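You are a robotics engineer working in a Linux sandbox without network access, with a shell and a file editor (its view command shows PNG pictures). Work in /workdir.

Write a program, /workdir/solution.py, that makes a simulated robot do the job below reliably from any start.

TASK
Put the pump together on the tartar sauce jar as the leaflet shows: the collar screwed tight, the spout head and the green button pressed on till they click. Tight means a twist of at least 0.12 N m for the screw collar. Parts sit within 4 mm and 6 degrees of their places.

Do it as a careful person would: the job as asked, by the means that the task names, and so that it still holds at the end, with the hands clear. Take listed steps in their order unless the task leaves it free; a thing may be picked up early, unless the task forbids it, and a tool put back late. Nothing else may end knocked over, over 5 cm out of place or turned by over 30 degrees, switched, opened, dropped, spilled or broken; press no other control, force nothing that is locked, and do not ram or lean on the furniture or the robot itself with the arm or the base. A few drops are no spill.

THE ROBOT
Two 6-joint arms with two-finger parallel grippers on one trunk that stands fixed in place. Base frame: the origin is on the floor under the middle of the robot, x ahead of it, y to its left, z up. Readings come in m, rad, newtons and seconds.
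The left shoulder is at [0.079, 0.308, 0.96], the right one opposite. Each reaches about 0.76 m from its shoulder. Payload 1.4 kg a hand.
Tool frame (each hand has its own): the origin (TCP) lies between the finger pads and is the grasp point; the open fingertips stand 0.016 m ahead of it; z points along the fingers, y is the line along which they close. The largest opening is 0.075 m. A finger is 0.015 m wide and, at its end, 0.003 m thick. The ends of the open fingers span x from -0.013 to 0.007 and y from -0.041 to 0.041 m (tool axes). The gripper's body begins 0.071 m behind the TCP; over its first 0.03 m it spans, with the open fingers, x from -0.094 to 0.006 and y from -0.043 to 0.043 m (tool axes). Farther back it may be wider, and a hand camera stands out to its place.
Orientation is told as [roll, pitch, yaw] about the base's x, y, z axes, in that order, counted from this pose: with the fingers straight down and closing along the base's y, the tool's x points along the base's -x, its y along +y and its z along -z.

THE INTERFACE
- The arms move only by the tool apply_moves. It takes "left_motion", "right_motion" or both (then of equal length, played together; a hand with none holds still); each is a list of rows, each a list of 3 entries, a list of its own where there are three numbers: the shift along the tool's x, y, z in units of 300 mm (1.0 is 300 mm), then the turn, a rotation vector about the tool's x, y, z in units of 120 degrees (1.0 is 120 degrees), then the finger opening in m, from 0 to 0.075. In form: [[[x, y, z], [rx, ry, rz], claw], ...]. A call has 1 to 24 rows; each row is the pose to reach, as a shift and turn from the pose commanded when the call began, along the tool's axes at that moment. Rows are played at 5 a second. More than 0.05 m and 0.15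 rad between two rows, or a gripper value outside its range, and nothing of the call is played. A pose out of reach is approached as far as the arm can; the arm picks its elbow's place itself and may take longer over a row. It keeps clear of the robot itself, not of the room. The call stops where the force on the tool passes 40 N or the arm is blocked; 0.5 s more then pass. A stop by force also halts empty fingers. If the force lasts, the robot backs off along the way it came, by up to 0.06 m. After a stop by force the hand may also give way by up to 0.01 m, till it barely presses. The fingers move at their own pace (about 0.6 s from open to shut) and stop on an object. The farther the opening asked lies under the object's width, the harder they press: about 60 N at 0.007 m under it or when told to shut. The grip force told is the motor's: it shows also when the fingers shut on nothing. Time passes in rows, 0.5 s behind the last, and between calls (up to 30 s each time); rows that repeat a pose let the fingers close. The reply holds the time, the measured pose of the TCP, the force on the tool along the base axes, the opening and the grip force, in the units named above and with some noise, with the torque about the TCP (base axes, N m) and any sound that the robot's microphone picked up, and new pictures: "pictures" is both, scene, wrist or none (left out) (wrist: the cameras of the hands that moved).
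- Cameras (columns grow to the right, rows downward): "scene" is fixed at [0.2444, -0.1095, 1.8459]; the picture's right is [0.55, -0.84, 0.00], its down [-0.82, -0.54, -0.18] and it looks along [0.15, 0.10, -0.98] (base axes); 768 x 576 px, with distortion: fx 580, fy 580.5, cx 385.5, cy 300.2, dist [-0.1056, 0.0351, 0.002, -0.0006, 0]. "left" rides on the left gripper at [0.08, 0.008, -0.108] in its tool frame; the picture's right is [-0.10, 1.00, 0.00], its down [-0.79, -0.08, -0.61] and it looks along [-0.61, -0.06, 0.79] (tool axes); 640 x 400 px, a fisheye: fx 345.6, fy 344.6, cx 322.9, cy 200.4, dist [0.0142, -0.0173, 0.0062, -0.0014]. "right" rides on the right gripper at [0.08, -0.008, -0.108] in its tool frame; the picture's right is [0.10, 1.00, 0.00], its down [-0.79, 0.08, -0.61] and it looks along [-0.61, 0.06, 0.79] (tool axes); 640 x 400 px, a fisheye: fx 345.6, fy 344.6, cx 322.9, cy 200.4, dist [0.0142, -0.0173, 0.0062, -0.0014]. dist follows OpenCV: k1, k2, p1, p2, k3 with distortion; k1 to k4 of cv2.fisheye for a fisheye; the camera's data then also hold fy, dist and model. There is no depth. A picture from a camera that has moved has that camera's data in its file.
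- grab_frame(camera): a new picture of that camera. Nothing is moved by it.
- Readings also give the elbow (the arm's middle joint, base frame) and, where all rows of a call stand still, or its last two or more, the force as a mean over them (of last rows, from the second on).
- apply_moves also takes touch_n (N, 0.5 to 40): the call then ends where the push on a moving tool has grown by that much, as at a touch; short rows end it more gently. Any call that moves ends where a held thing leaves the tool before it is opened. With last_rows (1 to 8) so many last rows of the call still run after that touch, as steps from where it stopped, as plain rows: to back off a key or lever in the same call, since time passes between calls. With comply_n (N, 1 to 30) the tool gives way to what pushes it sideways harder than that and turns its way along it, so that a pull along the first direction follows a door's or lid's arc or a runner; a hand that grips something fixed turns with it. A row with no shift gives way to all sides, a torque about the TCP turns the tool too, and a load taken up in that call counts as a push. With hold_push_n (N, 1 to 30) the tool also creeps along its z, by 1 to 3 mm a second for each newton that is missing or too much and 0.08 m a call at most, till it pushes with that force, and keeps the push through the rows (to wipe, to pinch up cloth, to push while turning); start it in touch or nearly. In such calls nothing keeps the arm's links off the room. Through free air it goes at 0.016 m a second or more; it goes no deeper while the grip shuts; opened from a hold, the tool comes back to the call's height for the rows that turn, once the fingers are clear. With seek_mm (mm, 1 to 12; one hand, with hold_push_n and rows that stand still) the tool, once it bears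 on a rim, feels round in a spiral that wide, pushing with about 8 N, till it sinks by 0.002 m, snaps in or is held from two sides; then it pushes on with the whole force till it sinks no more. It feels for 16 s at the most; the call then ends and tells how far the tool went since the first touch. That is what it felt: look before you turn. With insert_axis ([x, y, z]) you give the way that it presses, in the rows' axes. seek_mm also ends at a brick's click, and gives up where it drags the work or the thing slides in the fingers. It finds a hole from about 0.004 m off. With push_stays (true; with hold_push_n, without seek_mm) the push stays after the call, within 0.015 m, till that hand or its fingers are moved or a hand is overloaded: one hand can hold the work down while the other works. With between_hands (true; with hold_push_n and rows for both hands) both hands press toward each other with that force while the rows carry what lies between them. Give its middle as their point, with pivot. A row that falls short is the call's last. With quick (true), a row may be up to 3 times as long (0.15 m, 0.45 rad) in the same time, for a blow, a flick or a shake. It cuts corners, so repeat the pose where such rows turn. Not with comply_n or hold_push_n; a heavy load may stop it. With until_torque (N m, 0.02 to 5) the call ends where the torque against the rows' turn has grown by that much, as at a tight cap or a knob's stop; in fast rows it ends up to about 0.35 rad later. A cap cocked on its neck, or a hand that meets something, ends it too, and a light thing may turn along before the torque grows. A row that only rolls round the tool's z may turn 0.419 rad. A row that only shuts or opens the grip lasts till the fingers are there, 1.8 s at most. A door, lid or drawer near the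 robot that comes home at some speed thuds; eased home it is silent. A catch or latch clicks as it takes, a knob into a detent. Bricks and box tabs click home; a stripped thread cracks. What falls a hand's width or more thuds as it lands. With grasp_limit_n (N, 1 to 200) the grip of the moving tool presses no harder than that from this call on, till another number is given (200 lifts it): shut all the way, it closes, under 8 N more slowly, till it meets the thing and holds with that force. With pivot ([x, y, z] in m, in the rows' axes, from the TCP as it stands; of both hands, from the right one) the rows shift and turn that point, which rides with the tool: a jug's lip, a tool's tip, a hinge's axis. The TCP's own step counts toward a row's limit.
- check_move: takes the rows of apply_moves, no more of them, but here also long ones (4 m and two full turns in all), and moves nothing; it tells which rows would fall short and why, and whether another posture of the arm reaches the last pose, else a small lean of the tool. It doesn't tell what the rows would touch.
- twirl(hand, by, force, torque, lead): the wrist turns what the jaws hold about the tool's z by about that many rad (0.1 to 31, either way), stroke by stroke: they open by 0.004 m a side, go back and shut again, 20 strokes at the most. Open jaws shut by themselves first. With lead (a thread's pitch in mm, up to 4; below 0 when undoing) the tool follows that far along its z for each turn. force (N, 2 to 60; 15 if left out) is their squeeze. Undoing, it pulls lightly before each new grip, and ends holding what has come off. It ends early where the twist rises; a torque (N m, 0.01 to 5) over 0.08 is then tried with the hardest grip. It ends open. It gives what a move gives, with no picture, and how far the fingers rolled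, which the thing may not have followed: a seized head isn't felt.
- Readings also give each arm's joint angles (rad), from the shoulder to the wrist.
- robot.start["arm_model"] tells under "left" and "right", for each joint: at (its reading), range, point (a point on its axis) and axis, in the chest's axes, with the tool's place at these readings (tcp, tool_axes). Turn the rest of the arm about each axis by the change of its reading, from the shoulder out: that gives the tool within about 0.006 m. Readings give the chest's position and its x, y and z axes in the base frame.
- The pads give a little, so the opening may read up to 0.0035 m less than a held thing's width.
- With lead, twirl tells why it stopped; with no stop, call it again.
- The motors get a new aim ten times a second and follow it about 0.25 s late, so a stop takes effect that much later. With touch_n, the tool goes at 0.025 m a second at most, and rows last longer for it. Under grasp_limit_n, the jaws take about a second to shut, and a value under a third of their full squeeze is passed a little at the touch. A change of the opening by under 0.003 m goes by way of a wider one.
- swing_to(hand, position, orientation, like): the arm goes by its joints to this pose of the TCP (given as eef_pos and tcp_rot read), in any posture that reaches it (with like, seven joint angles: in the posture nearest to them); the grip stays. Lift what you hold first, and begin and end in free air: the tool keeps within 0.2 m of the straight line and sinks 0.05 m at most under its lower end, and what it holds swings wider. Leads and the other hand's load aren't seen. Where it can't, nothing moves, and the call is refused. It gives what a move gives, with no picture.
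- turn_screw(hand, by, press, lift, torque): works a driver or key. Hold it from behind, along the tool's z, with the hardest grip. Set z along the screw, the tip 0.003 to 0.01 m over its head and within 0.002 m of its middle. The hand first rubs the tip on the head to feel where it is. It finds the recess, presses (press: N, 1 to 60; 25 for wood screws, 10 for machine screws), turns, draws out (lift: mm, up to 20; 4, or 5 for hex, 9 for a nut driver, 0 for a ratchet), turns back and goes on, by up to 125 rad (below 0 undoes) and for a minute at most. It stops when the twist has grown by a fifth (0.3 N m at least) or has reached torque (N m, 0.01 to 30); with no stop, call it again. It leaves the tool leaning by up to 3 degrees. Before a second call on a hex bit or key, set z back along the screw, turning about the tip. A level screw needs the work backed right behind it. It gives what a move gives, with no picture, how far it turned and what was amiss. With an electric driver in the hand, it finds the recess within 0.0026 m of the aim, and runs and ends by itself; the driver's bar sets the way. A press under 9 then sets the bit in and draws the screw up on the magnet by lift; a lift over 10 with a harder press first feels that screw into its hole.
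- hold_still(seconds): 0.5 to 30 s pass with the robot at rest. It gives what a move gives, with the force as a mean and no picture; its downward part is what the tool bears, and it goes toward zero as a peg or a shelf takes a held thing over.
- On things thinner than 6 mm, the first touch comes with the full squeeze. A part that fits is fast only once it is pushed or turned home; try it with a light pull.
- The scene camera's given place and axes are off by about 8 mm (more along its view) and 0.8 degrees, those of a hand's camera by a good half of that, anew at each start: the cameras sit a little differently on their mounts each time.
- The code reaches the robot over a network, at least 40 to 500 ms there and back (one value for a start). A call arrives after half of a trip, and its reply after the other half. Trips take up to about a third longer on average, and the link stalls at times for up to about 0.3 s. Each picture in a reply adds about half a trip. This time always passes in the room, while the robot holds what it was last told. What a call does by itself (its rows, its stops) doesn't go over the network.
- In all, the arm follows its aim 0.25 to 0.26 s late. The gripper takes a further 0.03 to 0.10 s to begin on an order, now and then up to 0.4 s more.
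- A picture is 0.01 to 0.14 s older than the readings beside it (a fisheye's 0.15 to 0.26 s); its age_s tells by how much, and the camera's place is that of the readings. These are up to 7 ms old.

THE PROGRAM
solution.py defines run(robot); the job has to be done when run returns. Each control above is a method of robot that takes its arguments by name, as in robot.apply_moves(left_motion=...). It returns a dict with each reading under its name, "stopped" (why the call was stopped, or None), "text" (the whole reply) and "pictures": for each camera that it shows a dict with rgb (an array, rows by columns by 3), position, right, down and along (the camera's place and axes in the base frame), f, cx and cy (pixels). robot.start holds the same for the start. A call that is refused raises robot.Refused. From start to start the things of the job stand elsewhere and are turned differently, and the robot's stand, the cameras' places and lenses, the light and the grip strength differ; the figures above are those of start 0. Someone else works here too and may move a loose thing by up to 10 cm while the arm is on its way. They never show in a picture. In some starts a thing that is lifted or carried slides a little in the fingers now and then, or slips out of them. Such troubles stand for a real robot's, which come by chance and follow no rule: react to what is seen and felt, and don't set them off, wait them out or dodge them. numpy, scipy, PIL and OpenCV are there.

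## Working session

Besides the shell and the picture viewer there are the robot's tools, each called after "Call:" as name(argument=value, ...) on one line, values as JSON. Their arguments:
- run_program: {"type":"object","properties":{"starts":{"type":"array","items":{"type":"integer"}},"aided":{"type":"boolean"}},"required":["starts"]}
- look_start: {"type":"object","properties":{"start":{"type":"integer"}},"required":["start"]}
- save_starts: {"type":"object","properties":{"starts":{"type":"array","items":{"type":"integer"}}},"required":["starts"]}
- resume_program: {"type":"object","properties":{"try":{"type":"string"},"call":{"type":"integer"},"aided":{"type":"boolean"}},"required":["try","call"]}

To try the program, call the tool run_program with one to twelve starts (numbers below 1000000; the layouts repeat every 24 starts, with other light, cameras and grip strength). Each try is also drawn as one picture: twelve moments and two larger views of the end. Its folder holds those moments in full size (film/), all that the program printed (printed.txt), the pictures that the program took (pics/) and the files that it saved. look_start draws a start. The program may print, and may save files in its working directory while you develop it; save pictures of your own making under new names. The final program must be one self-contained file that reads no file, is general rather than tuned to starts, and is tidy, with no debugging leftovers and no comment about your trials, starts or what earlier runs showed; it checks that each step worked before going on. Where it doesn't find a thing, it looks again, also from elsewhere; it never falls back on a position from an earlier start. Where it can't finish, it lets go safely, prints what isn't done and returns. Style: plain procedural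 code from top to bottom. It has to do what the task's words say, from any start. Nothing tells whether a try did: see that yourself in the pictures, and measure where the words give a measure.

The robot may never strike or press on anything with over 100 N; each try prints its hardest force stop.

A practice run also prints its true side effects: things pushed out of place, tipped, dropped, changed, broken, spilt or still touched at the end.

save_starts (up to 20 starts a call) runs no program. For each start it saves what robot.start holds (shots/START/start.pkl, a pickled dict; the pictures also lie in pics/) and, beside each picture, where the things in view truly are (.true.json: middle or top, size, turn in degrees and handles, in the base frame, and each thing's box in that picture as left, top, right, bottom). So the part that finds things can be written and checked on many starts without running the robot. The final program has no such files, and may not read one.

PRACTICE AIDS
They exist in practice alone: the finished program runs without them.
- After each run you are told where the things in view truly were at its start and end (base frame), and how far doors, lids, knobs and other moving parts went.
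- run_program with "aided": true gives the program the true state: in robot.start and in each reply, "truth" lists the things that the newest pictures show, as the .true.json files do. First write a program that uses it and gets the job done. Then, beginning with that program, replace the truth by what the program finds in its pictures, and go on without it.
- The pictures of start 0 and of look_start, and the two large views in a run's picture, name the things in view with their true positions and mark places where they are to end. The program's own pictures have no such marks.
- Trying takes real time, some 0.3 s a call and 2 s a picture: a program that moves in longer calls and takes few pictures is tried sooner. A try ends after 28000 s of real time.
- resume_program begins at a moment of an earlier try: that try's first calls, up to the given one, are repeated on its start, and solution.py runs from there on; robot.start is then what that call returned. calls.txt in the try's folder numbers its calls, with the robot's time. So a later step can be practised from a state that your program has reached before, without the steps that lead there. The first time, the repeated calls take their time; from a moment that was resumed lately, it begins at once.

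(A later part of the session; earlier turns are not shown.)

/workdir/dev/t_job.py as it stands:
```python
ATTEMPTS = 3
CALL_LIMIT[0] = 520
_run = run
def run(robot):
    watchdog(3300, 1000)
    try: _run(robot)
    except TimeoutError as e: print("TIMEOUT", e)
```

```bash
cd /workdir; cat src/45_find.py src/50_plan.py
```

```text
# ---------------------------------------------------------------- finding things

CELL = .004
LEVELS = np.array([.004, .009, .017, .026, .045, .065, .09, .118])
GRID = np.stack(np.meshgrid(np.arange(.244, .8, CELL), np.arange(-.6, .6, CELL), TABLE, indexing="ij"), -1)[:, :, 0]
# How things look beside the table's wood: lightness, blueness, greenness and fine detail, and how much each varies.
COLOURS = {"wood": ((0, .01, 0, -4.9), (.2, .07, .025, .5)), "board": ((-.19, .58, -.08, -5.1), (.15, .04, .025, .45)),
           "jar": ((-.3, .4, -.04, -4.4), (.45, .1, .04, .8)), "lid": ((-.12, .48, -.07, -5), (.2, .05, .025, .55)),
           "barrel": ((-.03, .34, -.05, -5.1), (.2, .09, .025, .45)), "ball": ((-.16, .34, -.06, -2.95), (.18, .13, .03, .45)),
           "spring": ((-.18, .33, -.06, -2.7), (.2, .18, .03, .4)), "plunger": ((-.45, .32, -.06, -4.6), (.13, .1, .03, .55)),
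           "collar": ((-1.08, .49, -.08, -3.9), (.28, .08, .04, 1)), "ring": ((-.6, 1.38, -.12, -2.6), (.35, .22, .06, .8)),
           "spout": ((.18, .44, -.06, -4.1), (.25, .07, .025, .65)), "button": ((-.46, .63, .45, -4.1), (.22, .15, .13, .9)),
           "leaflet": ((.1, .44, -.06, -4), (.4, .08, .03, 1.2))}
# The parts of each shape whose upper rims are looked for as well.
RIMS = {"jar": (1,), "lid": (0, 1), "barrel": (1, 2), "collar": (0,)}
UNROUND = ("jar", "lid", "spout", "pump board", "spout board")
LEAST_SCORE = .14


def colour_picture(view):
    """The view in the terms of COLOURS."""
    if "colours" not in view:
        logs = np.log(cv2.GaussianBlur(view["rgb"].astype(np.float32), (0, 0), .8) + 8)
        table = GRID[::4, ::4].reshape(-1, 3)
        pixels = project(view, table)
        seen = sample(logs, pixels)
        wood = (sample(view["free"], pixels) > 0) & (seen[:, 0] - seen[:, 2] > .2) & ((table - view["pose"][0]) @ view["pose"][1][:, 2] > 0)
        logs -= np.median(seen[wood], 0) if wood.sum() > 10 else (5.1, 4.9, 4.6)
        light = logs.mean(-1)
        detail = np.log(cv2.GaussianBlur(np.abs(light - cv2.medianBlur(light, 5)), (0, 0), 1.5) + .004)
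        view["colours"] = np.dstack([light, logs[..., 2] - logs[..., 0], logs[..., 1] - (logs[..., 0] + logs[..., 2]) / 2, detail]).astype(np.float32)
    return view["colours"]


def likeness(colours, name):
    mean, spread = np.float32(COLOURS[name])
    off = (colours - mean) / spread
    return (1 + np.einsum("ij,ij->i", off, off) / 8) ** -6 / spread.prod()


def floor_height(things, points):
    """The height of the table under points, or of the board that lies there, or of the lid on the jar."""
    flat, boards = points * [1, 1, 0] + UP * TABLE, [thing for thing in things if "board" in thing["kind"]]
    lids = [thing for thing in things if thing["kind"] == "lid" and thing.get("seated")]
    return TABLE + .008 * (distance(boards, flat + UP * .002, within=.01) < 0) + .1275 * (distance(lids, flat + UP * .126, within=.01) < 0)


def carve(views, floor, names, levels=LEVELS):
    """For each of the named colours, how much each cell over the floor shows it in all the views."""
    cells = (floor + levels[:, None, None, None] * UP).reshape(-1, 3).astype(np.float32)
    sums, counts = np.full((len(names), len(cells)), np.log(.1), np.float32), np.ones(len(cells), np.float32)
    for view in views:
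        pose = tuple(part.astype(np.float32) for part in view["pose"])
        near = np.flatnonzero(((cells - pose[0]) @ pose[1][:, 2] > .08) & ((view["name"] == "scene") | (norm(cells - pose[0]) < .6)))
        pixels = project(view, cells[near], pose)
        shown = sample(view["free"], pixels) > 0
        near, colours = near[shown], sample(colour_picture(view), pixels[shown])
        wood, board = likeness(colours, "wood") * 3 + 10, likeness(colours, "board")
        for row, name in zip(sums, names):
            own = likeness(colours, name)
            row[near] += np.log(own / (own + wood + board * (name != "board")) + .04)
        counts[near] += 1
    return dict(zip(names, np.exp(sums / counts).reshape((len(names), len(levels)) + floor.shape[:2])))


def level_edges(views, cells):
    """The edges that all views agree on at the height of the cells, as directions of twice their angle."""
    sums, counts = np.zeros(cells.shape[:2] + (2,), np.float32), np.full(cells.shape[:2] + (1,), 1.5, np.float32)
    for view in views:
        pixels = project(view, cells).astype(np.float32)
        shown = (sample(view["free"], pixels) > 0) & (unit(view["pose"][0] - cells)[..., 2] > .25) & ((cells - view["pose"][0]) @ view["pose"][1][:, 2] > .08)
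        shown = cv2.erode(np.uint8(shown), np.ones((3, 3), np.uint8))[..., None]
        fine = cv2.remap(colour_picture(view), cv2.resize(pixels, None, fx=3, fy=3), None, cv2.INTER_LINEAR)[..., :2]
        x, y = (cv2.Sobel(fine, -1, k, 1 - k, scale=1 / 4) for k in (0, 1))
        turned = np.dstack([(x * x - y * y).sum(-1), 2 * (x * y).sum(-1)]) / ((x * x + y * y).sum(-1, keepdims=True) + .005)
        sums += cv2.resize(turned, cells.shape[1::-1], interpolation=cv2.INTER_AREA) * shown
        counts += shown
    return sums / counts


def rim_score(part, pose, field):
    """How well the upper rim of a thing's part lies on the edges, with the thing over each cell."""
    on_top = part["points"][:, 2] > part["high"] - .0001
    cells, twice = part["points"][on_top] @ pose[1].T / CELL, 2 * np.arctan2(*(part["along"][on_top] @ pose[1].T).T[1::-1])
    ticks = np.arange(-20, 21)
    marks = np.maximum(1 - np.abs(ticks - cells[:, :2, None]), 0)
    kernels = np.einsum("pi,pj,pk->kij", marks[:, 0], marks[:, 1], -heading(twice)[:, :2] / len(twice))
    return sum(cv2.filter2D(field[..., k], -1, kernels[k], borderType=cv2.BORDER_CONSTANT) for k in (0, 1))


def find_leaflet(white):
    """The leaflet that stands behind the work, if its foot shows in a carved level, and the cells that it hides."""
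    labels = cv2.connectedComponents(cv2.morphologyEx(np.uint8(cv2.blur(white, (3, 3)) > .25), cv2.MORPH_OPEN, np.ones((3, 9), np.uint8)))[1]
    mask = (labels == np.bincount(labels[-2], labels[-2] > 0).argmax()) & (labels > 0)
    columns, behind = np.flatnonzero(mask.any(0)), cv2.dilate(np.uint8(mask), np.ones((7, 9), np.uint8)) > 0
    if not 40 < len(columns) < 160:
        return [], behind
    x, y, _ = GRID[mask.argmax(0)[columns], columns].T
    slopes = np.linspace(-.25, .25, 21)
    fronts = np.median(x - slopes[:, None] * (y - y.mean()), 1)
    best = (np.abs(x - slopes[:, None] * (y - y.mean()) - fronts[:, None]) < CELL).sum(1).argmax()
    return [dict(kind="leaflet", pose=(np.array([fronts[best], y.mean(), TABLE]), turn(-slopes[best] * UP)))], behind


def find_front(marks):
    """The table's front edge, as its slope and its x before the robot's middle: there the wood's grain ends."""
    slopes = np.linspace(-.06, .06, 13)
    fronts = np.quantile(marks[:, 0] - slopes[:, None] * marks[:, 1], .003, axis=1)
    return slopes[fronts.argmax()], fronts.max() - .005


def inland(world, points):
    """How far points lie behind the table's front edge."""
    return points[..., 0] - world["front"][0] * points[..., 1] - world["front"][1]


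def attitudes(kind):
    """The ways in which a thing may rest, as poses over a point of the floor."""
    yaws = {"jar": (10, 90), "lid": (10, 90), "spout": (12, 360), "pump board": (6, 180), "spout board": (6, 180)}.get(kind, (1, 1))
    poses = [(np.zeros(3), turn(UP * np.radians(yaw))) for yaw in range(0, yaws[1], yaws[0])]
    leans = {"barrel": (.6, 1.52), "spring": (np.pi / 2,), "plunger": (1.63,), "ring": (np.pi / 2,)}.get(kind, ())
    for lean in leans:
        for yaw in range(0, 180 if lean == np.pi / 2 else 360, 15):
            axes = turn(UP * np.radians(yaw)) @ turn([0, lean, 0])
            poses.append((UP * SHAPES[kind][0]["radius"] * np.sin(lean) - axes[:, 2] * [1, 1, 0] * SHAPES[kind][0]["high"] / 2, axes))
    return poses


def guesses(kind, views, volume, floor, things):
    """The likeliest places of a thing in a carved volume, each with its "colour" score."""
    half = int(max(norm(part["middle"]) + part["size"] for part in SHAPES[kind]) / CELL) + 4
    around = np.stack(np.meshgrid(LEVELS[:len(volume)], *[np.arange(-half, half + 1) * CELL] * 2, indexing="ij"), -1)[..., [1, 2, 0]]
    cells = floor + LEVELS[:len(volume), None, None, None] * UP
    found, volume = [], volume * (distance(things, cells, within=.01) > .003)
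    rims = [(SHAPES[kind][k], level_edges(views, floor + UP * SHAPES[kind][k]["high"])) for k in RIMS.get(kind, ())]
    for position, axes in attitudes(kind):
        far = distance([dict(kind=kind, pose=(position, axes))], around, within=.02)
        inside = far < 0
        beside = (far > .004) & (far < .009) & inside.any((1, 2), keepdims=True) & ~inside.any(0)
        kernel = np.float32(inside / inside.sum() - .7 * beside / beside.sum())
        score = sum(cv2.filter2D(level, -1, weights, borderType=cv2.BORDER_CONSTANT) for level, weights in zip(volume, kernel) if weights.any())
        if axes[2, 2] < .99:
            score = score * (.6 if kind == "ring" else .9)
        elif rims:
            score = score + sum(rim_score(part, (position, axes), field) for part, field in rims) * 2 / len(rims)
        peaks = np.argwhere((score == cv2.dilate(score, np.ones((7, 7)))) & (score > .03))
        for i, k in peaks[np.argsort(-score[tuple(peaks.T)])[:12]]:
            found.append(dict(kind=kind, pose=(floor[i, k] + position, axes), colour=score[i, k]))
    if kind == "plunger":
        found += [dict(kind=kind, pose=compose(thing["pose"], (np.array([.08, .065, .008]), np.eye(3))), colour=.4) for thing in things if thing["kind"] == "spout board"]
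    kept = []
    for guess in sorted(found, key=lambda guess: -guess["colour"]):
        middle, up = middle_of(guess), guess["pose"][1][:, 2]
        twins = [norm(middle_of(other) - middle) < .025 and abs(other["pose"][1][:, 2] @ up) > .9 for other in kept]
        if len(kept) < 4 and not any(twins) and distance(things, middle + UP * .012) > -.001:
            kept.append(guess)
    return kept


def best_views(views, thing, things, count=7):
    """The views that show most of a thing, taken in turn from the different cameras."""
    ranked = {}
    for view in views:
        points = edges(thing, view["pose"][0])[0][::3]
        share = in_sight(view, points, placed(thing_solids(things) + view["solids"]))[1].mean()
        if share > .15:
            ranked.setdefault(view["name"], []).append((-share * view["f"] / norm(middle_of(thing) - view["pose"][0]), view))
    ranked = [(worth / (1 + k), view) for own in ranked.values() for k, (worth, view) in enumerate(sorted(own, key=lambda pair: pair[0]))]
    return [view for _, view in sorted(ranked, key=lambda pair: pair[0])[:count]]


def tipped(guess, downhill, lean):
    """The guess leaning that way from a board's edge, with its lowest point on the table."""
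    tip = turn(np.cross(UP, downhill) * lean)
    pose = middle_of(guess) + tip @ (guess["pose"][0] - middle_of(guess)), tip @ guess["pose"][1]
    return dict(guess, pose=raised(pose, TABLE - edges(dict(guess, pose=pose), UP * 9)[0][:, 2].min()))


def refine(guess, views, things):
    """The guess fitted to the views: as it is, or else tilted, as on the edge of a board."""
    kind, views, guess = guess["kind"], best_views(views, guess, things), dict(guess, score=0.0)
    size, twist, upright = SHAPES[kind][0]["size"], .06 * (kind in UNROUND), lean_of(guess["pose"][1]) < .1
    if not views:
        return guess
    if kind == "ball":
        fit([guess], [freedom(.001, .001, .0003, 0, 0, 0)], views, things)
        return dict(guess, score=guess["colour"] * .7)
    spokes, tries = heading(np.arange(24) * np.pi / 12), []
    low = floor_height(things, middle_of(guess) + spokes * size) < TABLE + .004
    if upright and 0 < low.mean() < 1 and kind not in ("jar", "pump board", "spout board"):
        tries = [tipped(guess, unit(spokes[low].mean(0)), np.arcsin(min(.008 / size / share, .7))) for share in (.9, 1.25, 1.7)]
    if upright:
        fit([guess], [freedom(.003, .003, .0004, .003, .03 * (kind == "spout") + .003, twist, axes=guess["pose"][1])], views, things, .007)
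    else:
        tries = [dict(guess)]
    for tilted in tries:
        lean, about = min(.0015 / size, .08) + .05 * (not upright), middle_of(tilted) - tilted["pose"][0]
        fit([tilted], [freedom(.003, .003, .0015, lean, lean, twist if upright else .1, about=about)], views, things, .008)
    return max([guess] + tries, key=lambda found: found["score"] + .02 * (found is guess))


def tidy_axes(thing):
    """Turns a round thing's own axes about its axis till their y is level, and takes the end of a lying spring
    that is nearer to the robot for its top."""
    (position, axes), kind = thing["pose"], thing["kind"]
    if kind in ("spring", "ring") and axes[2, 2] < .5 and axes[:2, 2] @ (position[:2] - [.06, np.copysign(.3, position[1])]) > 0:
        position, axes = 2 * middle_of(thing) - position, axes * [1, -1, -1]
    if kind not in UNROUND:
        thing["pose"] = position, turn(UP * np.arctan2(axes[1, 2], axes[0, 2])) @ turn([0, lean_of(axes) * (lean_of(axes) > .03), 0])


def find(world, kinds, views, height=None, least=LEAST_SCORE):
    """Adds a thing of each of the kinds to the known things, on the floor or at a height. Returns the kinds that didn't show."""
    things, missing = world["things"], []
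    floor = GRID + UP * height if height else GRID * [1, 1, 0] + UP * floor_height(things, GRID)[..., None]
    volumes = carve(views, floor, list({kind.split()[-1] for kind in kinds}), LEVELS[1:2] if "board" in kinds[0] else LEVELS)
    for kind in kinds:
        volume = volumes[kind.split()[-1]] * (~world["behind"] & (inland(world, GRID) > -.04))
        tries = guesses(kind, views, volume, floor, things)
        if "board" in kind:
            tries += [dict(guess, pose=(guess["pose"][0], guess["pose"][1] * [-1, -1, 1])) for guess in tries]
        tries = [refine(guess, views, things) for guess in tries if guess["colour"] > .7 * tries[0]["colour"]]
        best = max(tries, key=lambda guess: guess["score"] + guess["colour"] / 2, default=None)
        note("find", kind, [(round(t["colour"], 2), round(t["score"], 2), round(np.degrees(lean_of(t["pose"][1])))) for t in tries], best and best["pose"][0] * 1e3)  #DBG
        if best and min(best["score"], best["colour"]) > least:
            tidy_axes(best)
            things.append(best)
        else:
            missing.append(kind)
    return missing


def survey(world, views):
    """Finds the leaflet, the boards, the jar and the parts in the views of the look round."""
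    world["front"] = find_front(world["marks"])
    leaflets, world["behind"] = find_leaflet(carve(views, GRID, ["leaflet"], LEVELS[:1])["leaflet"][0])
    choices = [list(leaflets), list(leaflets)]
    for world["things"], boards in zip(choices, (["pump board", "spout board"], ["spout board", "pump board"])):
        find(world, boards, views)
    world["things"] = max(choices, key=lambda things: sum(thing.get("score", 0) for thing in things))
    find(world, ["jar", "lid", "ring", "ring", "button", "spout", "spring", "barrel", "plunger", "collar", "ball"], views)


def read_label(world, views):
    """Adds what the views tell of how much print there is on each of the jar's four sides."""
    jar = named(world, "jar")
    across, height = np.meshgrid(np.arange(-.036, .037, .001), np.arange(.04, .086, .001))
    for side, seen in enumerate(jar.setdefault("print", [[], [], [], []])):
        axes = jar["pose"][1] @ turn(UP * side * np.pi / 2)
        points = jar["pose"][0] + np.stack([across, 0 * across - .053, height], -1) @ axes.T
        for view in views:
            line = view["pose"][0] - points.mean((0, 1))
            sharpness = unit(line) @ -axes[:, 1] * view["f"] / norm(line)
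            shown = in_sight(view, points[::3, ::3].reshape(-1, 3), placed(thing_solids(lying(world)) + view["solids"]))[1]
            if sharpness > 300 and shown.mean() > .5:
                grey = np.log(sample(view["rgb"], project(view, points)).mean(-1) + 15)
                marks = np.abs(cv2.GaussianBlur(grey, (0, 0), 1) - cv2.GaussianBlur(grey, (0, 0), 3))
                seen.append(np.median(marks[::3, ::3].ravel()[shown]))

# ---------------------------------------------------------------- planning grips

PINCH = np.array([-.001, 0, .010])
YAWS, TILTS = np.meshgrid(np.arange(24) * np.pi / 12, np.radians([-60, -45, -30, -15, 0, 8, 16, 23, 30, 36, 42, 55, 70]), indexing="ij")
# For each part: how high up it the fingertips reach, its width there, and the turn after which it looks the same.
GRIPS = {"lid": (.014, .042, np.pi / 2), "barrel": (.1262, .042, 0), "ball": (.001, .014, 0), "spring": (.050, .022, 0), "plunger": (.080, .0114, 0),
         "collar": (.008, .053, 0), "ring": (.0012, .026, 0), "spout": (.011, .0296, 2 * np.pi), "button": (.0015, .0374, 0)}
AWKWARD = 6.0
JAR_REACH = .45


def grips(kind):
    """The tool's poses in a part's own frame at which it may be gripped, by yaw and tilt."""
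    axes = tool_axes(YAWS, TILTS)
    height = GRIPS[kind][0] + .006 * np.cos(TILTS) + .007 * np.abs(np.sin(TILTS))
    return UP * height[..., None] - axes @ PINCH, axes


def grip_costs(kind):
    """What speaks against each grip on the part itself; the spout's tube has to lie between the fingers."""
    crosswise = np.abs(np.sin(YAWS)) * (kind == "spout")
    return 2 * (TILTS - .15) ** 2 + np.where(crosswise < np.where(np.cos(YAWS) > 0, .55, .3), 2 * crosswise, np.inf)


def same_turns(kind):
    """The turns about its axis that leave a part looking the same, in steps of the grips' yaw."""
    return np.arange(0, 24, round(GRIPS[kind][2] * 12 / np.pi) or 1)


def lift_height(thing):
    """How far a hand is raised to be clear of the thing that it would grip."""
    return .055 if thing["kind"] in ("spring", "plunger", "lid", "collar", "spout") else .045


def pick_costs(arm, thing, things):
    kind, poses = thing["kind"], compose(thing["pose"], grips(thing["kind"]))
    cost = grip_costs(kind) + 40 * poses[1][..., 2, 1] ** 2
    if norm(thing["pose"][0][:2] - arm["points"][0][:2]) > .76:
        return cost + np.inf
    usable = cost < AWKWARD
    cost[usable] += ease(arm, (poses[0][usable], poses[1][usable]), (0, .015, lift_height(thing)), min(GRIPS[kind][1] + .014, WIDE), things + [thing])
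    return np.where(usable, cost, np.inf)


def place_costs(arm, kind, place, rise, things):
    """The cost of each grip for setting a part down at the place, turned as suits it best."""
    cost = ease(arm, compose(place, grips(kind)), (0, rise / 2, rise), GRIPS[kind][1] + .008, things)
    return np.min([np.roll(cost, -steps, 0) for steps in same_turns(kind)], 0)


def best_grip(world, kind, costs):
    """The least of the costs, which are given for each arm, with its arm and grip."""
    index, yaw, tilt = np.unravel_index(np.argmin(costs), np.shape(costs))
    note("grip", kind, np.min(costs, (1, 2)), np.degrees([YAWS[yaw, tilt], TILTS[yaw, tilt]]))  #DBG
    return np.min(costs), list(world["arms"].values())[index], tuple(part[yaw, tilt] for part in grips(kind))


def best_turn(world, arm, place, rise):
    """The place, turned as suits the arm best for setting down what it holds; None if no turn will do."""
    thing = arm["held"]
    axes = place[1] @ turn(np.multiply.outer(same_turns(thing["kind"]) * np.pi / 12, UP))
    poses = compose((np.broadcast_to(place[0], axes.shape[:-1]), axes), invert(thing["grasp"]))
    for lift in (.002, .006, .012):
        cost = ease(arm, raised(poses, lift), (0, rise / 2 - lift, rise - lift), arm["gap"] + .008, lying(world))
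        if np.isfinite(cost.min()):
            return place[0], axes[cost.argmin()]


def plan_place(world, arm, place, rise):
    place = best_turn(world, arm, place, rise)
    if place is None:
        raise Setback(f"the {arm['held']['kind']} can't be brought to its place as it is held")
    return place


def fits_in(thing, place, things):
    return distance(things, edges(dict(thing, pose=raised(place, .004)), UP * 9)[0]).min() > .002


def free_spots(world, thing, things, arms, count=8):
    """Places on the table or a board where a thing could stand with room for the fingers, the handiest for the arms first."""
    foot = norm(edges(dict(thing, pose=SAME), UP)[0][:, :2]).max()
    spots = GRID[::3, ::3].reshape(-1, 3)
    floors = floor_height(things, spots[:, None] + heading(np.arange(12) * np.pi / 6) * (foot + .008))
    spots = spots * [1, 1, 0] + UP * floors[:, :1]
    near = np.min([distance([other], np.c_[spots[:, :2], np.full(len(spots), TABLE + height)], within=.2) - foot - margin for other in things
                   for height, margin in ((.0135, .02), (.06, .05)) if "board" not in other["kind"]], 0)
    for board in [other for other in things if "board" in other["kind"]]:
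        for part in SHAPES[board["kind"]][1:]:
            near = np.minimum(near, norm((spots - compose(board["pose"], part["pose"])[0])[:, :2]) - part["radius"] - foot - .02)
    reach = np.max([np.abs(norm(spots[:, :2] - arm["points"][0][:2]) - .39) for arm in arms], 0)
    cost = norm(spots - thing["pose"][0]) + 4 * np.maximum(reach - .08, 0) - 3 * np.minimum(near, .025)
    cost[(near < 0) | (np.ptp(floors, axis=1) > 0) | (inland(world, spots) < foot + .015)] = np.inf
    chosen = []
    while len(chosen) < count and np.isfinite(cost.min()):
        chosen.append(spots[cost.argmin()])
        cost[norm(spots - chosen[-1]) < .07] = np.inf
    return chosen


def plan_shift(world, thing, picks, things, onward=(0, 0)):
    """The cost, arm, grip and place for standing a thing elsewhere, from where it is easy to take on at the onward costs."""
    kind, arms, best = thing["kind"], list(world["arms"].values()), (np.inf, None, None, None)
    first = np.min(picks, (1, 2)).argmin()
    last = (np.min(onward, (1, 2)) + (np.arange(2) != first)).argmin() if np.ndim(onward) > 1 else first
    for count, position in enumerate(free_spots(world, thing, things, [arms[first], arms[last]])):
        there = [ease(arm, compose((position, np.eye(3)), grips(kind)), (0, .02, .045), min(GRIPS[kind][1] + .014, WIDE), things) for arm in arms]
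        for steps in range(24):
            turned = np.roll(there, -steps, 1)
            cost = np.min(turned + picks) + min(np.min(own + grip_costs(kind) + later) for own, later in zip(turned, onward)) + .3 * count
            place = position, turn(UP * steps * np.pi / 12)
            if cost < best[0] and fits_in(thing, place, things):
                best = cost, turned + picks, place
        if best[0] < 3 + .5 * count:
            break
    return (best[0], *best_grip(world, kind, best[1])[1:], best[2]) if np.isfinite(best[0]) else best
```

```bash
cd /workdir; cat src/55_search.py src/60_act.py src/65_jar.py; cat dev/dbg.py
```

```text
# ---------------------------------------------------------------- looking again

SEARCH_SPOTS = [(.42, .25), (.42, -.25), (.45, 0), (.6, .15), (.6, -.15), (.42, .45), (.42, -.45)]


def pump(world):
    """The jar and what sits on it."""
    return [thing for thing in world["things"] if thing["kind"] == "jar" or thing.get("seated")]


def carry(things, before, after):
    """Moves things along with one that went from before to after."""
    for thing in things:
        thing["pose"] = compose(compose(after, invert(before)), thing["pose"])


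def views_of(world, target):
    """Views of a point from above: some from each empty hand that can get near, and the scene camera's."""
    views = []
    for arm in sorted(world["arms"].values(), key=parked):
        toward = np.arctan2(*(target - arm["points"][0])[1::-1])
        for aside in () if arm["held"] else (-.9, .9):
            before = arm["q"]
            if watch(world, arm, target, toward + aside, slopes=(.9, .7, 1.1), distances=(.26, .3, .36)) and (aside < 0 or norm(arm["q"] - before) > .1):
                views += look(world, arm)
        park(world, arm)
    views.append(new_view(world, "scene", world["robot"].grab_frame(camera="scene")["pictures"]["scene"]))
    register(world, views[-1:], .015)
    return views


def find_pump(world, views, least):
    """Finds the jar anew by the lid that sits on it. Tells whether it did."""
    parts, jar, lid = pump(world), named(world, "jar"), named(world, "lid")
    forget(world, *parts)
    found = not find(world, ["lid"], views, lid["pose"][0][2] - TABLE, least)
    if found:
        position, axes = world["things"].pop()["pose"]
        turned = wrap(yaw_of(axes) - yaw_of(lid["pose"][1]), np.pi / 2)
        carry(parts, lid["pose"], (np.r_[position[:2], lid["pose"][0][2]], turn(turned * UP) @ lid["pose"][1]))
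        jar.update(lost=False, print=[[], [], [], []])
    world["things"] += parts
    return found


def search(world, kind, lost=None):
    """Looks for a thing of the kind, first where it was lost and then all over the table; the longer it looks, the less sure it has to be."""
    views, covered = [], kind == "jar" and len(pump(world)) > 1
    spots = ([lost["pose"][0][:2]] if lost else []) + SEARCH_SPOTS
    if not covered:
        forget(world, lost)
    for (x, y), least in zip(spots, np.linspace(.24, LEAST_SCORE, len(spots))):
        views += views_of(world, np.array([x, y, TABLE + (.17 if kind == "jar" else .05)]))
        if find_pump(world, views, least) if covered else not find(world, [kind], views, least=least):
            if any(thing["kind"] == "jar" for thing in world["things"]):
                read_label(world, views)
            return lost if covered else world["things"][-1]
    raise Setback(f"the {kind} can't be found")


def locate(world, kind):
    """A thing of the kind that isn't set in yet; if none is known, it is searched for."""
    known = [thing for thing in world["things"] if thing["kind"] == kind and not thing.get("seated")]
    return known[0] if known else search(world, kind)


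# ---------------------------------------------------------------- taking and setting down

def set_fingers(world, arm, opening, **options):
    arm["opening"] = opening
    return command(world, {arm["name"]: [arm["aim"]] * 2}, **options)


def view_slack(views):
    """How far off the views may be: little where the table's grain holds them."""
    return [freedom(*[.0006] * 3, *[.002] * 3) * (1 if view["ties"] >= 20 else 4) for view in views]


def grasp_freedom(arm):
    """How a held part may have shifted and turned between the pads."""
    thing, (position, axes) = arm["held"], tool_pose(arm)
    return freedom(.003, .001, .003, .015, .03 if thing["kind"] == "spring" else .06, .06 if thing["kind"] in UNROUND else .015, axes=axes, about=position + axes @ PINCH - thing["pose"][0])


def sight(world, arm, thing, looseness):
    """Fits a thing to a new view from the hand, and the view to the things round it."""
    views, others = look(world, arm), lying(world, thing)
    near = [norm(middle_of(other) - thing["pose"][0]) < .35 and other["kind"] not in ("leaflet", "ball") and not other.get("lost") for other in others]
    anchors = [dict(other) for other, close in zip(others, near) if close and views[0]["ties"] < 40]
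    before = thing["pose"], views[0]["pose"]  #DBG
    fit([thing] + anchors, [looseness] + [np.zeros((6, 0))] * len(anchors), views, [other for other, close in zip(others, near) if not close or not anchors],
        .008, view_slack(views))
    adopt(world, views)
    note("sight", thing["kind"], arm["name"], "score", thing["score"], thing["seen"], "moved", pose_error(thing["pose"], before[0]) * 1e3, "view", pose_error(views[0]["pose"], before[1]) * 1e3, [(t["kind"], round(float(t["score"]), 2), int(t["seen"])) for t in anchors if t["seen"] > 5])  #DBG
    views[0]["fitted"] = [dict(t) for t in world["things"]]  #DBG
    tell(world, thing["kind"])  #DBG


def over(arm, goal, drop):
    """The tool's pose from which a dip by drop ends at goal."""
    way = chain(arm, arm["q"])[1][:, 1]
    return nudge(goal, way * drop / way[2])


def hover(world, arm, goal, above):
    """Brings the tool to the pose above, in a posture from which it can go on to goal."""
    low = solve(arm, goal)[0]
    travel(world, arm, solve(arm, above, low)[0], low)


def approach(thing, goal):
    """The pose from which the fingers come down on a thing; to the jar's wall they come along their own line."""
    slant = goal[1][..., 2] * [1, 1, 0] * .05 * (thing["kind"] == "jar")
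    return raised((goal[0] - slant, goal[1]), lift_height(thing))


def draw_up(world, arm, least):
    """Raises the hand by at least so much, and on till it and what it holds are clear."""
    rises = np.arange(least, .18, .01)
    q, reached = solve(arm, raised(tool_pose(arm), rises), arm["q"])
    clear = room(lying(world), arm_balls(arm, q, arm["gap"], arm["held"])) > .003
    go_straight(world, arm, raised(tool_pose(arm), rises[(clear | ~reached).argmax()]), .006, free=False)


def reach_for(world, arm, thing, grip, opening):
    """Brings the open fingers round a thing, after a look whether it is still there."""
    kind, before = thing["kind"], thing["pose"]
    arm["opening"], shift, lean = opening, .004 if kind == "ball" else .0015, .03 if lean_of(before[1]) > .03 else .003
    hover(world, arm, compose(before, grip), approach(thing, compose(before, grip)))
    sight(world, arm, thing, freedom(shift, shift, lean / 30, lean, lean, .02 * (kind in UNROUND), about=middle_of(thing) - before[0]))
    if thing["score"] < LEAST_SCORE or norm(thing["pose"][0] - before[0]) > 3 * shift + .001:
        lose(thing, f"the {kind} isn't where it was")
    goal = compose(thing["pose"], grip)
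    go_straight(world, arm, over(arm, goal, .008), .008)
    if GRIPS.get(kind, [1])[0] < .002:
        settle(world, arm, over(arm, goal, .006), PINCH, (.002, .003, .04, .08), 4)
        dip(world, arm, tool_pose(arm)[0][2] - goal[0][2] + .003)
    else:
        settle(world, arm, raised(goal, .001), PINCH, (.002, .0013 if kind == "barrel" else .002, .04, .05), 6)
    note("reached", kind, pose_error(tool_pose(arm), goal) * 1e3, "F", arm["force"])  #DBG


def take(world, arm, thing, grip):
    """Grips a part and lifts it clear."""
    kind, (height, width, _) = thing["kind"], GRIPS[thing["kind"]]
    roomy = room(lying(world, thing), arm_balls(arm, solve(arm, raised(compose(thing["pose"], grip), .003))[0], width + .026)) > 0
    opening = min(width + (.024 if roomy else .014), WIDE)
    reach_for(world, arm, thing, grip, opening)
    set_fingers(world, arm, 0, grasp_limit_n=30)
    note("gripped", kind, arm["gap"], pose_error(tool_pose(arm), compose(thing["pose"], grip)) * 1e3, "F", arm["force"])  #DBG
    if not .65 * width < arm["gap"] < width + .003:
        set_fingers(world, arm, opening)
        lose(thing, f"the fingers missed the {kind}")
    position, axes = compose(invert(tool_pose(arm)), thing["pose"])
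    middle, axes = spot((position, axes), height + .007) * [1, 0, 1], turn(np.cross(axes[:, 2], unit(axes[:, 2] * [1, 0, 1]))) @ axes
    arm["held"] = thing
    thing.update({"grasp": (middle - axes[:, 2] * (height + .007), axes), "least gap": min(arm["gap"], .03 if kind == "barrel" else 1) - .004})
    go_straight(world, arm, raised(tool_pose(arm), .015), .004, free=False)
    draw_up(world, arm, lift_height(thing) - .015)


def hold_pose(arm, place):
    """The tool's pose that brings what it holds to the place."""
    return compose(place, invert(arm["held"]["grasp"]))


def let_go(world, arm):
    """Opens the fingers a little and draws the hand up."""
    thing, arm["held"] = arm["held"], None
    set_fingers(world, arm, min(arm["gap"] + .016, WIDE))
    if arm["gap"] < arm["opening"] - .004:
        note("FINGERS BLOCKED", arm["gap"], arm["opening"])  #DBG
        set_fingers(world, arm, max(arm["gap"] - .001, 0))
    draw_up(world, arm, lift_height(thing))


def set_down(world, arm, place):
    """Stands what the hand holds at the place."""
    thing = arm["held"]
    place = plan_place(world, arm, place, .04)
    hover(world, arm, hold_pose(arm, place), hold_pose(arm, raised(place, .04)))
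    sight(world, arm, thing, grasp_freedom(arm) * (thing["kind"] != "ball"))
    thing["grasp"] = compose(invert(tool_pose(arm)), thing["pose"])
    goal = hold_pose(arm, place)
    go_straight(world, arm, over(arm, goal, .009), .008)
    settle(world, arm, over(arm, goal, .006), thing["grasp"][0], (.004, .003, .025, .1), 4)
    dip(world, arm, thing["pose"][0][2] - place[0][2] + .003)
    note("set down", thing["kind"], pose_error(thing["pose"], place) * 1e3, arm["force"])  #DBG
    thing["pose"] = np.r_[thing["pose"][0][:2], place[0][2]], turn(yaw_of(thing["pose"][1]) * UP)
    let_go(world, arm)


def put_aside(world, arm):
    """Stands what the hand holds at the nearest free spot that it can reach."""
    thing = arm["held"]
    for position in free_spots(world, thing, lying(world), [arm], 20):
        for yaw in (0, 1.5, 3, 4.5) if thing["kind"] == "spout" else (0,):
            place = position, turn((yaw_of(thing["pose"][1]) + yaw) * UP)
            if fits_in(thing, place, lying(world)) and best_turn(world, arm, place, .04) is not None:
                return set_down(world, arm, place)
    raise Setback(f"no place to put the {thing['kind']} down")

# ---------------------------------------------------------------- bringing the jar within reach

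def outline(jar, positions):
    """Points round the jar's foot, with the jar at each of the positions."""
    return positions[..., None, :] + (SHAPES["jar"][0]["points"][:48] + UP * .004) @ jar["pose"][1].T


def in_the_way(jar, goals, things, margin):
    """For each goal, which of the things the jar would come too near to on its way there."""
    ways = np.linspace(jar["pose"][0], goals, 9, axis=1)
    gone, found = norm(ways - jar["pose"][0]), []
    for thing in things:
        far = np.min([distance([thing], outline(jar, ways) * [1, 1, 0] + UP * height, within=.04) for height in (TABLE + .004, middle_of(thing)[2])], (0, 3))
        inside = distance([dict(jar, pose=(np.zeros(3), jar["pose"][1]))], middle_of(thing) - ways) < 0
        found.append((inside | (far < np.minimum(far[:, :1] - .002 + .12 * gone, margin))).any(1))
    return np.array(found).T


def jar_goal(world, jar):
    """The place between the boards that is best for working on the jar, counting the parts that have to make way."""
    goals = np.vstack([jar["pose"][0], GRID[24:70:3, 100:200:3].reshape(-1, 3)])
    near, far = np.sort([norm(goals[:, :2] - arm["points"][0][:2]) for arm in world["arms"].values()], 0)
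    cost = 60 * np.maximum(near - JAR_REACH, 0) + 20 * np.maximum(far - .52, 0) + 3 * norm(goals - goals[0]) + (norm(goals - goals[0]) > 0)
    cost[1:] += 200 * np.maximum(-inland(world, outline(jar, goals[1:])).min(-1), 0)
    kept = np.argsort(cost)[:250]
    things = [thing for thing in lying(world, jar) if thing["kind"] != "leaflet"]
    weights = [20 if "board" in thing["kind"] else 1.2 if thing["kind"] in ("ball", "spring", "lid") else .7 for thing in things]
    cost = cost[kept] + sum(in_the_way(jar, goals[kept], things, margin) @ weights * share for margin, share in ((.012, .9), (.025, .1)))
    note("jar goal", goals[kept[cost.argmin()]], "from", goals[0], cost.min(), near[kept[cost.argmin()]], far[kept[cost.argmin()]])  #DBG
    return goals[kept[cost.argmin()]]


def clear_way(world, jar, goal):
    """Stands the parts elsewhere that lie in the jar's way or lean on it."""
    ghosts = [dict(jar, pose=(position, jar["pose"][1])) for position in np.linspace(jar["pose"][0], goal, 4)[1:]]
    for _ in range(10):
        parts = [thing for thing in lying(world, jar) if thing["kind"] in GRIPS]
        parts = [thing for thing, blocks in zip(parts, in_the_way(jar, goal[None], parts, .012)[0])
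                 if blocks or lean_of(thing["pose"][1]) > .4 and distance([jar], edges(thing, UP)[0]).min() < .004]
        if not parts:
            return
        picks = [[pick_costs(arm, thing, lying(world, thing)) for arm in world["arms"].values()] for thing in parts]
        thing, picks = min(zip(parts, picks), key=lambda pair: np.min(pair[1]))
        cost, arm, grip, place = plan_shift(world, thing, picks, lying(world, thing) + ghosts)
        if arm is None:
            raise Setback(f"the {thing['kind']} can't be taken out of the jar's way")
        note("CLEAR", thing["kind"], cost, thing["pose"][0], place[0])  #DBG
        take(world, arm, thing, grip)
        set_down(world, arm, place)


def wall_grips():
    """The tool's poses in the jar's own frame at which it pinches the middle of a wall, above the sauce."""
    yaw, tilt, side = (a.ravel() for a in np.meshgrid(np.arange(4) * np.pi / 2, np.radians([10, 20, 30, 38, 46, 54, 61]), [-1, 1]))
    axes = tool_axes(yaw, tilt)
    return heading(yaw + side * np.pi / 2) * .0505 + UP * (.105 + .006 * np.cos(tilt) + .007 * np.sin(tilt))[:, None] - axes @ PINCH, axes


def drag(world, jar, goal):
    """Draws the jar over the table by one of its walls."""
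    arms, things, grips = list(world["arms"].values()), lying(world, jar), wall_grips()
    costs = 0
    for position in np.linspace(jar["pose"][0], goal, 3):
        poses, around = compose((position, jar["pose"][1]), grips), things + [dict(jar, pose=(position - UP * .03, jar["pose"][1]))]
        costs += np.array([np.maximum(ease(arm, poses, (0,), .03, around), ease(arm, raised(approach(jar, poses), -.03), (.03,), .03, around)) for arm in arms])
    if not np.isfinite(costs.min()):
        raise Setback("the jar is out of reach")
    index, k = np.unravel_index(costs.argmin(), costs.shape)
    arm = arms[index]
    note("DRAG", arm["name"], k, costs.min(1), jar["pose"][0], goal)  #DBG
    park(world, other_arm(world, arm))
    reach_for(world, arm, jar, (grips[0][k], grips[1][k]), .03)
    set_fingers(world, arm, 0, grasp_limit_n=60)
    start = tool_pose(arm)
    grasp, end, pull = compose(invert(start), jar["pose"]), start[0] + goal - jar["pose"][0], np.zeros(6)
    for _ in range(20):
        rest = end - tool_pose(arm)[0]
        if norm(rest[:2]) < .008:
            break
        step = rest * min(1, .03 / norm(rest))
        q = solve(arm, (tool_pose(arm)[0] + step * [1, 1, 0] + rest * UP, start[1]), arm["q"])[0]
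        stopped = command(world, {arm["name"]: list(np.linspace(arm["aim"], q + pull, 5)[1:])})["stopped"]
        pull = .9 * (arm["aim"] - arm["q"])
        note("  drag", rest * 1e3, pose_error(tool_pose(arm), (end, start[1])) * 1e3, "F", arm["force"], arm["gap"])  #DBG
        if stopped or norm(arm["force"][:2]) > 28:
            break
    command(world, {arm["name"]: list(np.linspace(arm["aim"], arm["q"], 4)[1:])})
    position, axes = compose(tool_pose(arm), grasp)
    jar["pose"] = np.r_[position[:2], TABLE], turn(yaw_of(axes) * UP)
    set_fingers(world, arm, .03)
    go_straight(world, arm, approach(jar, tool_pose(arm)), .008, free=False)
    sight(world, arm, jar, freedom(.005, .005, .0003, .001, .001, .06))
    if jar["score"] < LEAST_SCORE:
        lose(jar, "the jar isn't where it was drawn to")


def bring_jar(world):
    """Has the jar stand free where both arms can work on it."""
    for _ in range(3):
        jar = locate(world, "jar")
        goal = jar_goal(world, jar)
        clear_way(world, jar, goal)
        if norm(goal - jar["pose"][0]) < .015:
            return
        drag(world, jar, goal)

import time as _time, pickle as _pickle, os as _os
np.set_printoptions(suppress=True, precision=2, linewidth=200)
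_LOG = None
def note(*a):
    global _LOG
    if _os.environ.get("NOTE_STDOUT"):
        print(*[round(float(x), 4) if isinstance(x, (float, np.floating)) else x for x in a]); return
    if _LOG is None: _LOG = open("notes.txt", "a")
    print(*[round(float(x), 4) if isinstance(x, (float, np.floating)) else x for x in a], file=_LOG, flush=True)
def dump(name, thing):
    _pickle.dump(thing, open(name + ".pkl", "wb"))
def bare(world):
    return {k: v for k, v in world.items() if k not in ("robot", "reply")}
def resume(robot, path):
    got = _pickle.load(open("/workdir/runs/" + path + ".pkl", "rb"))
    world = got[0] if isinstance(got, tuple) else got
    world["robot"] = Counted(robot, world.get("n", 0))
    for a in world["arms"].values(): a.setdefault("fix", SAME); a.setdefault("astray", False)
    world.setdefault("elbow room", .028); world.setdefault("clicks", 0)
    take_readings(world, robot.start)
    return world
import signal as _signal
def _late(*a): raise TimeoutError("watchdog")
def watchdog(real=1200, cpu=300):
    _signal.signal(_signal.SIGALRM, _late); _signal.alarm(real)
    _signal.signal(_signal.SIGPROF, _late); _signal.setitimer(_signal.ITIMER_PROF, cpu)
if "/runs/" in _os.getcwd(): watchdog()

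CALL_LIMIT = [420]
class Counted:
    def __init__(s, robot, n=0): s._r, s.n, s.start, s.Refused = robot, n, robot.start, robot.Refused
    def __getattr__(s, k):
        f = getattr(s._r, k)
        def g(**a):
            s.n += 1
            if s.n > CALL_LIMIT[0]: raise TimeoutError("too many calls")
            r = f(**a)
            if "/runs/" in _os.getcwd():
                known = ("left_", "right_", "chest ", "t:", "truth")
                extra = [l for l in r.get("text", "").split("\n") if l.strip() and not l.startswith(known)]
                with open("texts.txt", "a") as out: print(s.n, k, r.get("t"), {x: y for x, y in a.items() if "motion" not in x and k != "swing_to"}, [len(y) for x, y in a.items() if "motion" in x], " | ".join(extra)[:400], file=out)
            return r
        return g
def checkpoint(world, tag):
    n = getattr(world["robot"], "n", 0)
    note("CHECKPOINT", tag, "call", n, "t", world["reply"]["t"], "cpu", _time.process_time())
    if "/runs/" in _os.getcwd(): dump(f"cp{n}_{tag}", dict({k: v for k, v in bare(world).items() if k not in ("shots", "log", "views")}, n=n))
def dump_shots(world):
    keep = ("rgb", "pose", "name", "f", "fy", "cx", "cy", "dist", "model", "arms", "q", "play", "gap", "truth", "fitted", "ties", "t", "given", "aim")
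    dump("shots", dict(bare(world), views=None, shots=[{k: v[k] for k in keep if k in v} for v in world.get("shots", [])]))
KIND={'steel sauce jar':'jar','square jar lid':'lid','pump barrel':'barrel','valve ball':'ball','pump spring':'spring','pump plunger':'plunger','portion ring':'ring','screw collar':'collar','spout head':'spout','push button':'button','grey pump board':'pump board','grey spout board':'spout board'}
def tell(world, *kinds):
    r = world["reply"]
    if r.get("truth"): note("   truth", [(KIND[t["name"]], t["centre"], t["foot_top_z"], t["tilt"], t["yaw"]) for t in r.get("truth", []) if t["name"] in KIND and (KIND[t["name"]] in kinds or not kinds and t["centre"][2] > .79)])

def heard(reply):
    text = reply.get("text", "")
    lines = [l for l in text.split("\n") if any(w in l.lower() for w in ("click", "sound", "thud", "crack", "heard", "microphone"))]
    if lines: note("HEARD", reply["t"], lines)
```

```bash
cd /workdir; ls runs | tail -30; ls runs/022_start55 | head -40; grep -h -i "heard" runs/022_start*/texts.txt | cut -c1-200 | sed 's/.*\(heard[^|]*\).*/\1/' | sort | uniq -c; grep -n "HEARD\|CHECKPOINT" runs/022_start55/notes.txt | cut -c1-160; cat dev/mock.py
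```

```text
016_start26
016_start4
016_start5
017_start5
018_start5
019_start10
019_start38
019_start4
019_start5
020_start4
021_start38
022_start48
022_start49
022_start50
022_start51
022_start52
022_start53
022_start54
022_start55
022_start56
022_start57
022_start58
022_start59
023_start53
024_start53
025_start53
026_start53
027_start51
028_start0
029_start51
calls.txt
cp105_barrel_taken.pkl
cp12_finding_all_parts.pkl
cp12_looking_the_table_over.pkl
cp132_setting_the_barrel_in.pkl
cp140_ball_taken.pkl
cp152_setting_the_ball_in.pkl
cp161_spring_taken.pkl
cp182_setting_the_spring_in.pkl
cp190_plunger_taken.pkl
cp206_setting_the_plunger_in.pkl
cp213_collar_taken.pkl
cp229_setting_the_collar_in.pkl
cp293_screwing_the_collar_tight.pkl
cp302_ring_taken.pkl
cp319_setting_the_ring_in.pkl
cp328_ring_taken.pkl
cp342_setting_the_ring_in.pkl
cp350_spout_taken.pkl
cp374_setting_the_spout_in.pkl
cp402_button_taken.pkl
cp428_setting_the_button_in.pkl
cp48_drawing_the_jar_near.pkl
cp55_lid_taken.pkl
cp98_setting_the_lid_in.pkl
film
film.png
notes.txt
pics
printed.txt
shots.pkl
solution.py
texts.txt
      4 heard: snap
      4 heard: snap 
      8 heard: thud
      1 heard: thud 
18:CHECKPOINT looking_the_table_over call 12 t 36.4 cpu 62.0311
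19:CHECKPOINT finding_all_parts call 12 t 36.4 cpu 62.0357
62:CHECKPOINT drawing_the_jar_near call 48 t 133.5 cpu 68.763
73:CHECKPOINT lid_taken call 55 t 151.6 cpu 70.5937
149:CHECKPOINT setting_the_lid_in call 98 t 214.8 cpu 79.0303
160:CHECKPOINT barrel_taken call 105 t 230.6 cpu 80.9324
202:CHECKPOINT setting_the_barrel_in call 132 t 286.9 cpu 87.5602
212:CHECKPOINT ball_taken call 140 t 307.8 cpu 89.0183
229:HEARD 330.3 ['heard: thud']
235:CHECKPOINT setting_the_ball_in call 152 t 338.1 cpu 93.4968
247:CHECKPOINT spring_taken call 161 t 365.1 cpu 96.2241
287:CHECKPOINT setting_the_spring_in call 182 t 411.5 cpu 105.1766
299:CHECKPOINT plunger_taken call 190 t 434.7 cpu 107.0947
327:CHECKPOINT setting_the_plunger_in call 206 t 465.9 cpu 111.1974
338:CHECKPOINT collar_taken call 213 t 482.1 cpu 112.3874
366:CHECKPOINT setting_the_collar_in call 229 t 518.5 cpu 117.5135
400:CHECKPOINT screwing_the_collar_tight call 293 t 688.1 cpu 123.1198
411:CHECKPOINT ring_taken call 302 t 710.6 cpu 124.9863
445:CHECKPOINT setting_the_ring_in call 319 t 746.0 cpu 133.5053
456:CHECKPOINT ring_taken call 328 t 772.6 cpu 135.9581
482:CHECKPOINT setting_the_ring_in call 342 t 802.4 cpu 141.7606
493:CHECKPOINT spout_taken call 350 t 823.2 cpu 143.0623
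519:HEARD 856.2 ['heard: snap']
538:CHECKPOINT setting_the_spout_in call 374 t 876.4 cpu 153.8215
572:CHECKPOINT button_taken call 402 t 964.1 cpu 168.0555
598:HEARD 999.6 ['heard: snap']
619:CHECKPOINT setting_the_button_in call 428 t 1020.1 cpu 178.6482
import sys,time,os,traceback
os.environ["OMP_NUM_THREADS"]=os.environ["OPENBLAS_NUM_THREADS"]="1"
from data import *
import core
exec(open('/workdir/dev/t_job.py').read(),core.__dict__)
GAP={'lid':.0426,'barrel':.0297,'collar':.0514,'plunger':.0107,'ring':.0249,'spring':.0211,'ball':.0123,'spout':.029,'button':.036,'jar':.002}
class Mock:
    Refused=KeyError
    def __init__(s,w):
        s.w=w;s.q={n:a['q'].copy() for n,a in w['arms'].items()};s.aim={n:a['aim'].copy() for n,a in w['arms'].items()};s.gap={n:WIDE for n in s.q};s.t=0;s.n=0;s.pics=0;s.rng=np.random.default_rng(0);s.twist=0;s.shut={}
    def reply(s,stopped=None,text=''):
        r=dict(t=s.t,stopped=stopped,text=text,pictures={})
        for n,a in s.w['arms'].items():
            p,R=chain(a,s.q[n])[0]
            r.update({n+'_eef_pos':p,n+'_tcp_rot':Rotation.from_matrix(R@FINGERS_DOWN).as_euler('xyz'),n+'_joint angles':np.insert(s.q[n],2,0),n+'_gripper_width':s.gap[n],n+'_force':np.zeros(3),n+'_ft_torque':np.array([0,0,.5*(s.twist>5)]),n+'_gripper_force':0})
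        return r
    def apply_moves(s,**k):
        s.n+=1;stopped=None;text=''
        for n,a in s.w['arms'].items():
            rows=k.get(n+'_motion')
            if not rows: continue
            assert len(rows)<=24
            base=chain(a,s.aim[n])[0];last=base
            for sh,tu,op in rows:
                P=compose(base,(np.array(sh)*.3,turn(np.array(tu)*np.radians(120))));e=pose_error(P,last);last=P
                assert norm(e[:3])<=.05 and norm(e[3:])<=.15 and 0<=op<=WIDE,(e,op)
                s.aim[n]=angles_for(a,P,s.aim[n])[0]
                s.q[n]=np.clip(s.q[n],s.aim[n]-FRICTION_LAG[1],s.aim[n]-FRICTION_LAG[0])
                if k.get('until_torque'):
                    s.twist+=.1
                    if s.twist>5: stopped='torque';s.aim[n]=s.q[n].copy();break
            if op==0:
                p=compose(true_pose(a,s.q[n]),(PINCH,np.eye(3)))[0]
                if not s.shut.get(n):
                    T=[t for t in s.w['things'] if t['kind'] in GAP]
                    t=a['held'] or (min(T,key=lambda t:distance([t],p)+ (0.004 if t.get('seated') and t['kind']!='collar' else 0)) if T else None)
                    s.gap[n]=GAP[t['kind']] if t and (a['held'] or distance([t],p)<.005) else 0
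            else: s.gap[n]=op
            s.shut[n]=op==0
            if a['held'] and a['held']['kind'] in('spout','button') and s.hard: text='heard: click'
        if 'grasp_limit_n' in k: s.hard=k['grasp_limit_n']>50
        s.t+=.2*len(rows if rows else k.get('left_motion'))+.9
        return s.reply(stopped,text)
    hard=False
    def swing_to(s,hand,like,**k):
        s.aim[hand]=np.array(like)[JOINTS];s.q[hand]=s.aim[hand].copy();s.n+=1;s.t+=2
        return s.reply()
def run_layout(L,verbose):
    w,views,T=true_world(L);things,_,behind=pickle.load(open('/workdir/dev/found/%d.pkl'%L,'rb'))
    for t in things: t.pop('print',None)
    w['elbow room']=.028;w['clicks']=0;w['shots']=[];w['things']=things;w['behind']=behind;log=[]
    core.note=(lambda *a:print(*[round(float(x),4) if isinstance(x,(float,np.floating)) else x for x in a])) if verbose else lambda *a:log.append(a)
    for n,a in w['arms'].items():
        x,y,z,yaw,tilt,lean,_=LOOKOUTS[-1 if a['side']>0 else 0]
        a['q']=a['aim']=solve(a,(np.array([x,y*a['side'],z]),tool_axes(yaw*a['side'],tilt)))[0];a['held']=None;a['astray']=False;a['opening']=WIDE;a['lag']=FRICTION_LAG.copy()
    m=w['robot']=Mock(w);take_readings(w,m.reply())
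    REAL['read_label'](w,views)
    jar=named(w,'jar');tj=[t for t in T if t['kind']=='jar'][0];k=int(round(wrap(yaw_of(tj['pose'][1])-yaw_of(jar['pose'][1]))/np.pi*2))%4
    def look(world,*arms):
        m.pics+=len(arms);m.t+=1.1
        return [dict(name=a['name'],pose=compose(tool_pose(a),a['camera']),ties=50) for a in arms]
    def fit(things,*a,**k):
        for t in things: t.update(score=.5,seen=100)
    def read_label(world,views):
        jar=named(world,'jar')
        for side,seen in enumerate(jar.setdefault('print',[[],[],[],[]])):
            nrm=-(jar['pose'][1]@turn(UP*side*np.pi/2))[:,1]
            for v in views:
                line=v['pose'][0]-spot(jar['pose'],.06)-nrm*.053
                if unit(line)@nrm*345/norm(line)>400: seen.append(.04 if side==k else .01)
    def locate(world,kind):
        t=[t for t in world['things'] if t['kind']==kind and not t.get('seated')][0];t['lost']=False;return t
    core.look,core.fit,core.read_label,core.locate=look,fit,read_label,locate
    t0=time.process_time();ok='OK'
    try:
        core.persist(w,core.bring_jar)
        for kind in core.PARTS:
            core.persist(w,core.mount,kind)
            if kind=='collar': core.persist(w,core.tighten)
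        core.stand_back(w)
    except core.Setback as e: ok='FAIL %s'%e
    except Exception: ok='CRASH';traceback.print_exc()
    print('L',L,ok,'sim %.0f calls %d pics %d cpu %.0f'%(m.t,m.n,m.pics,time.process_time()-t0))
    print('    goal',[(np.round(a[1][:2],2).tolist(),round(float(a[5]),2),round(float(a[6]),2)) for a in log if a[0]=='jar goal'][:1],'drags',[(a[1],round(float(a[3].min()),1)) for a in log if a[0]=='DRAG'],'clear',[(a[1],round(float(a[2]),1)) for a in log if a[0]=='CLEAR'])
    print('    ',*['%s:%s%.1f%s'%(a[1],a[3][0],a[2],'>%.1f'%a[5] if np.isfinite(a[5]) else '') for a in log if a[0]=='FETCH'])
    bad=[round(float(a[4])*1e3) for a in log if a[0]=='travel' and a[4]<-.002]
    if bad: print('     spare',bad)
    sys.stdout.flush()
REAL=dict(read_label=core.read_label)
if __name__=='__main__':
    v='-v' in sys.argv
    for L in [int(a) for a in sys.argv[1:] if a!='-v']: run_layout(L,v)
```

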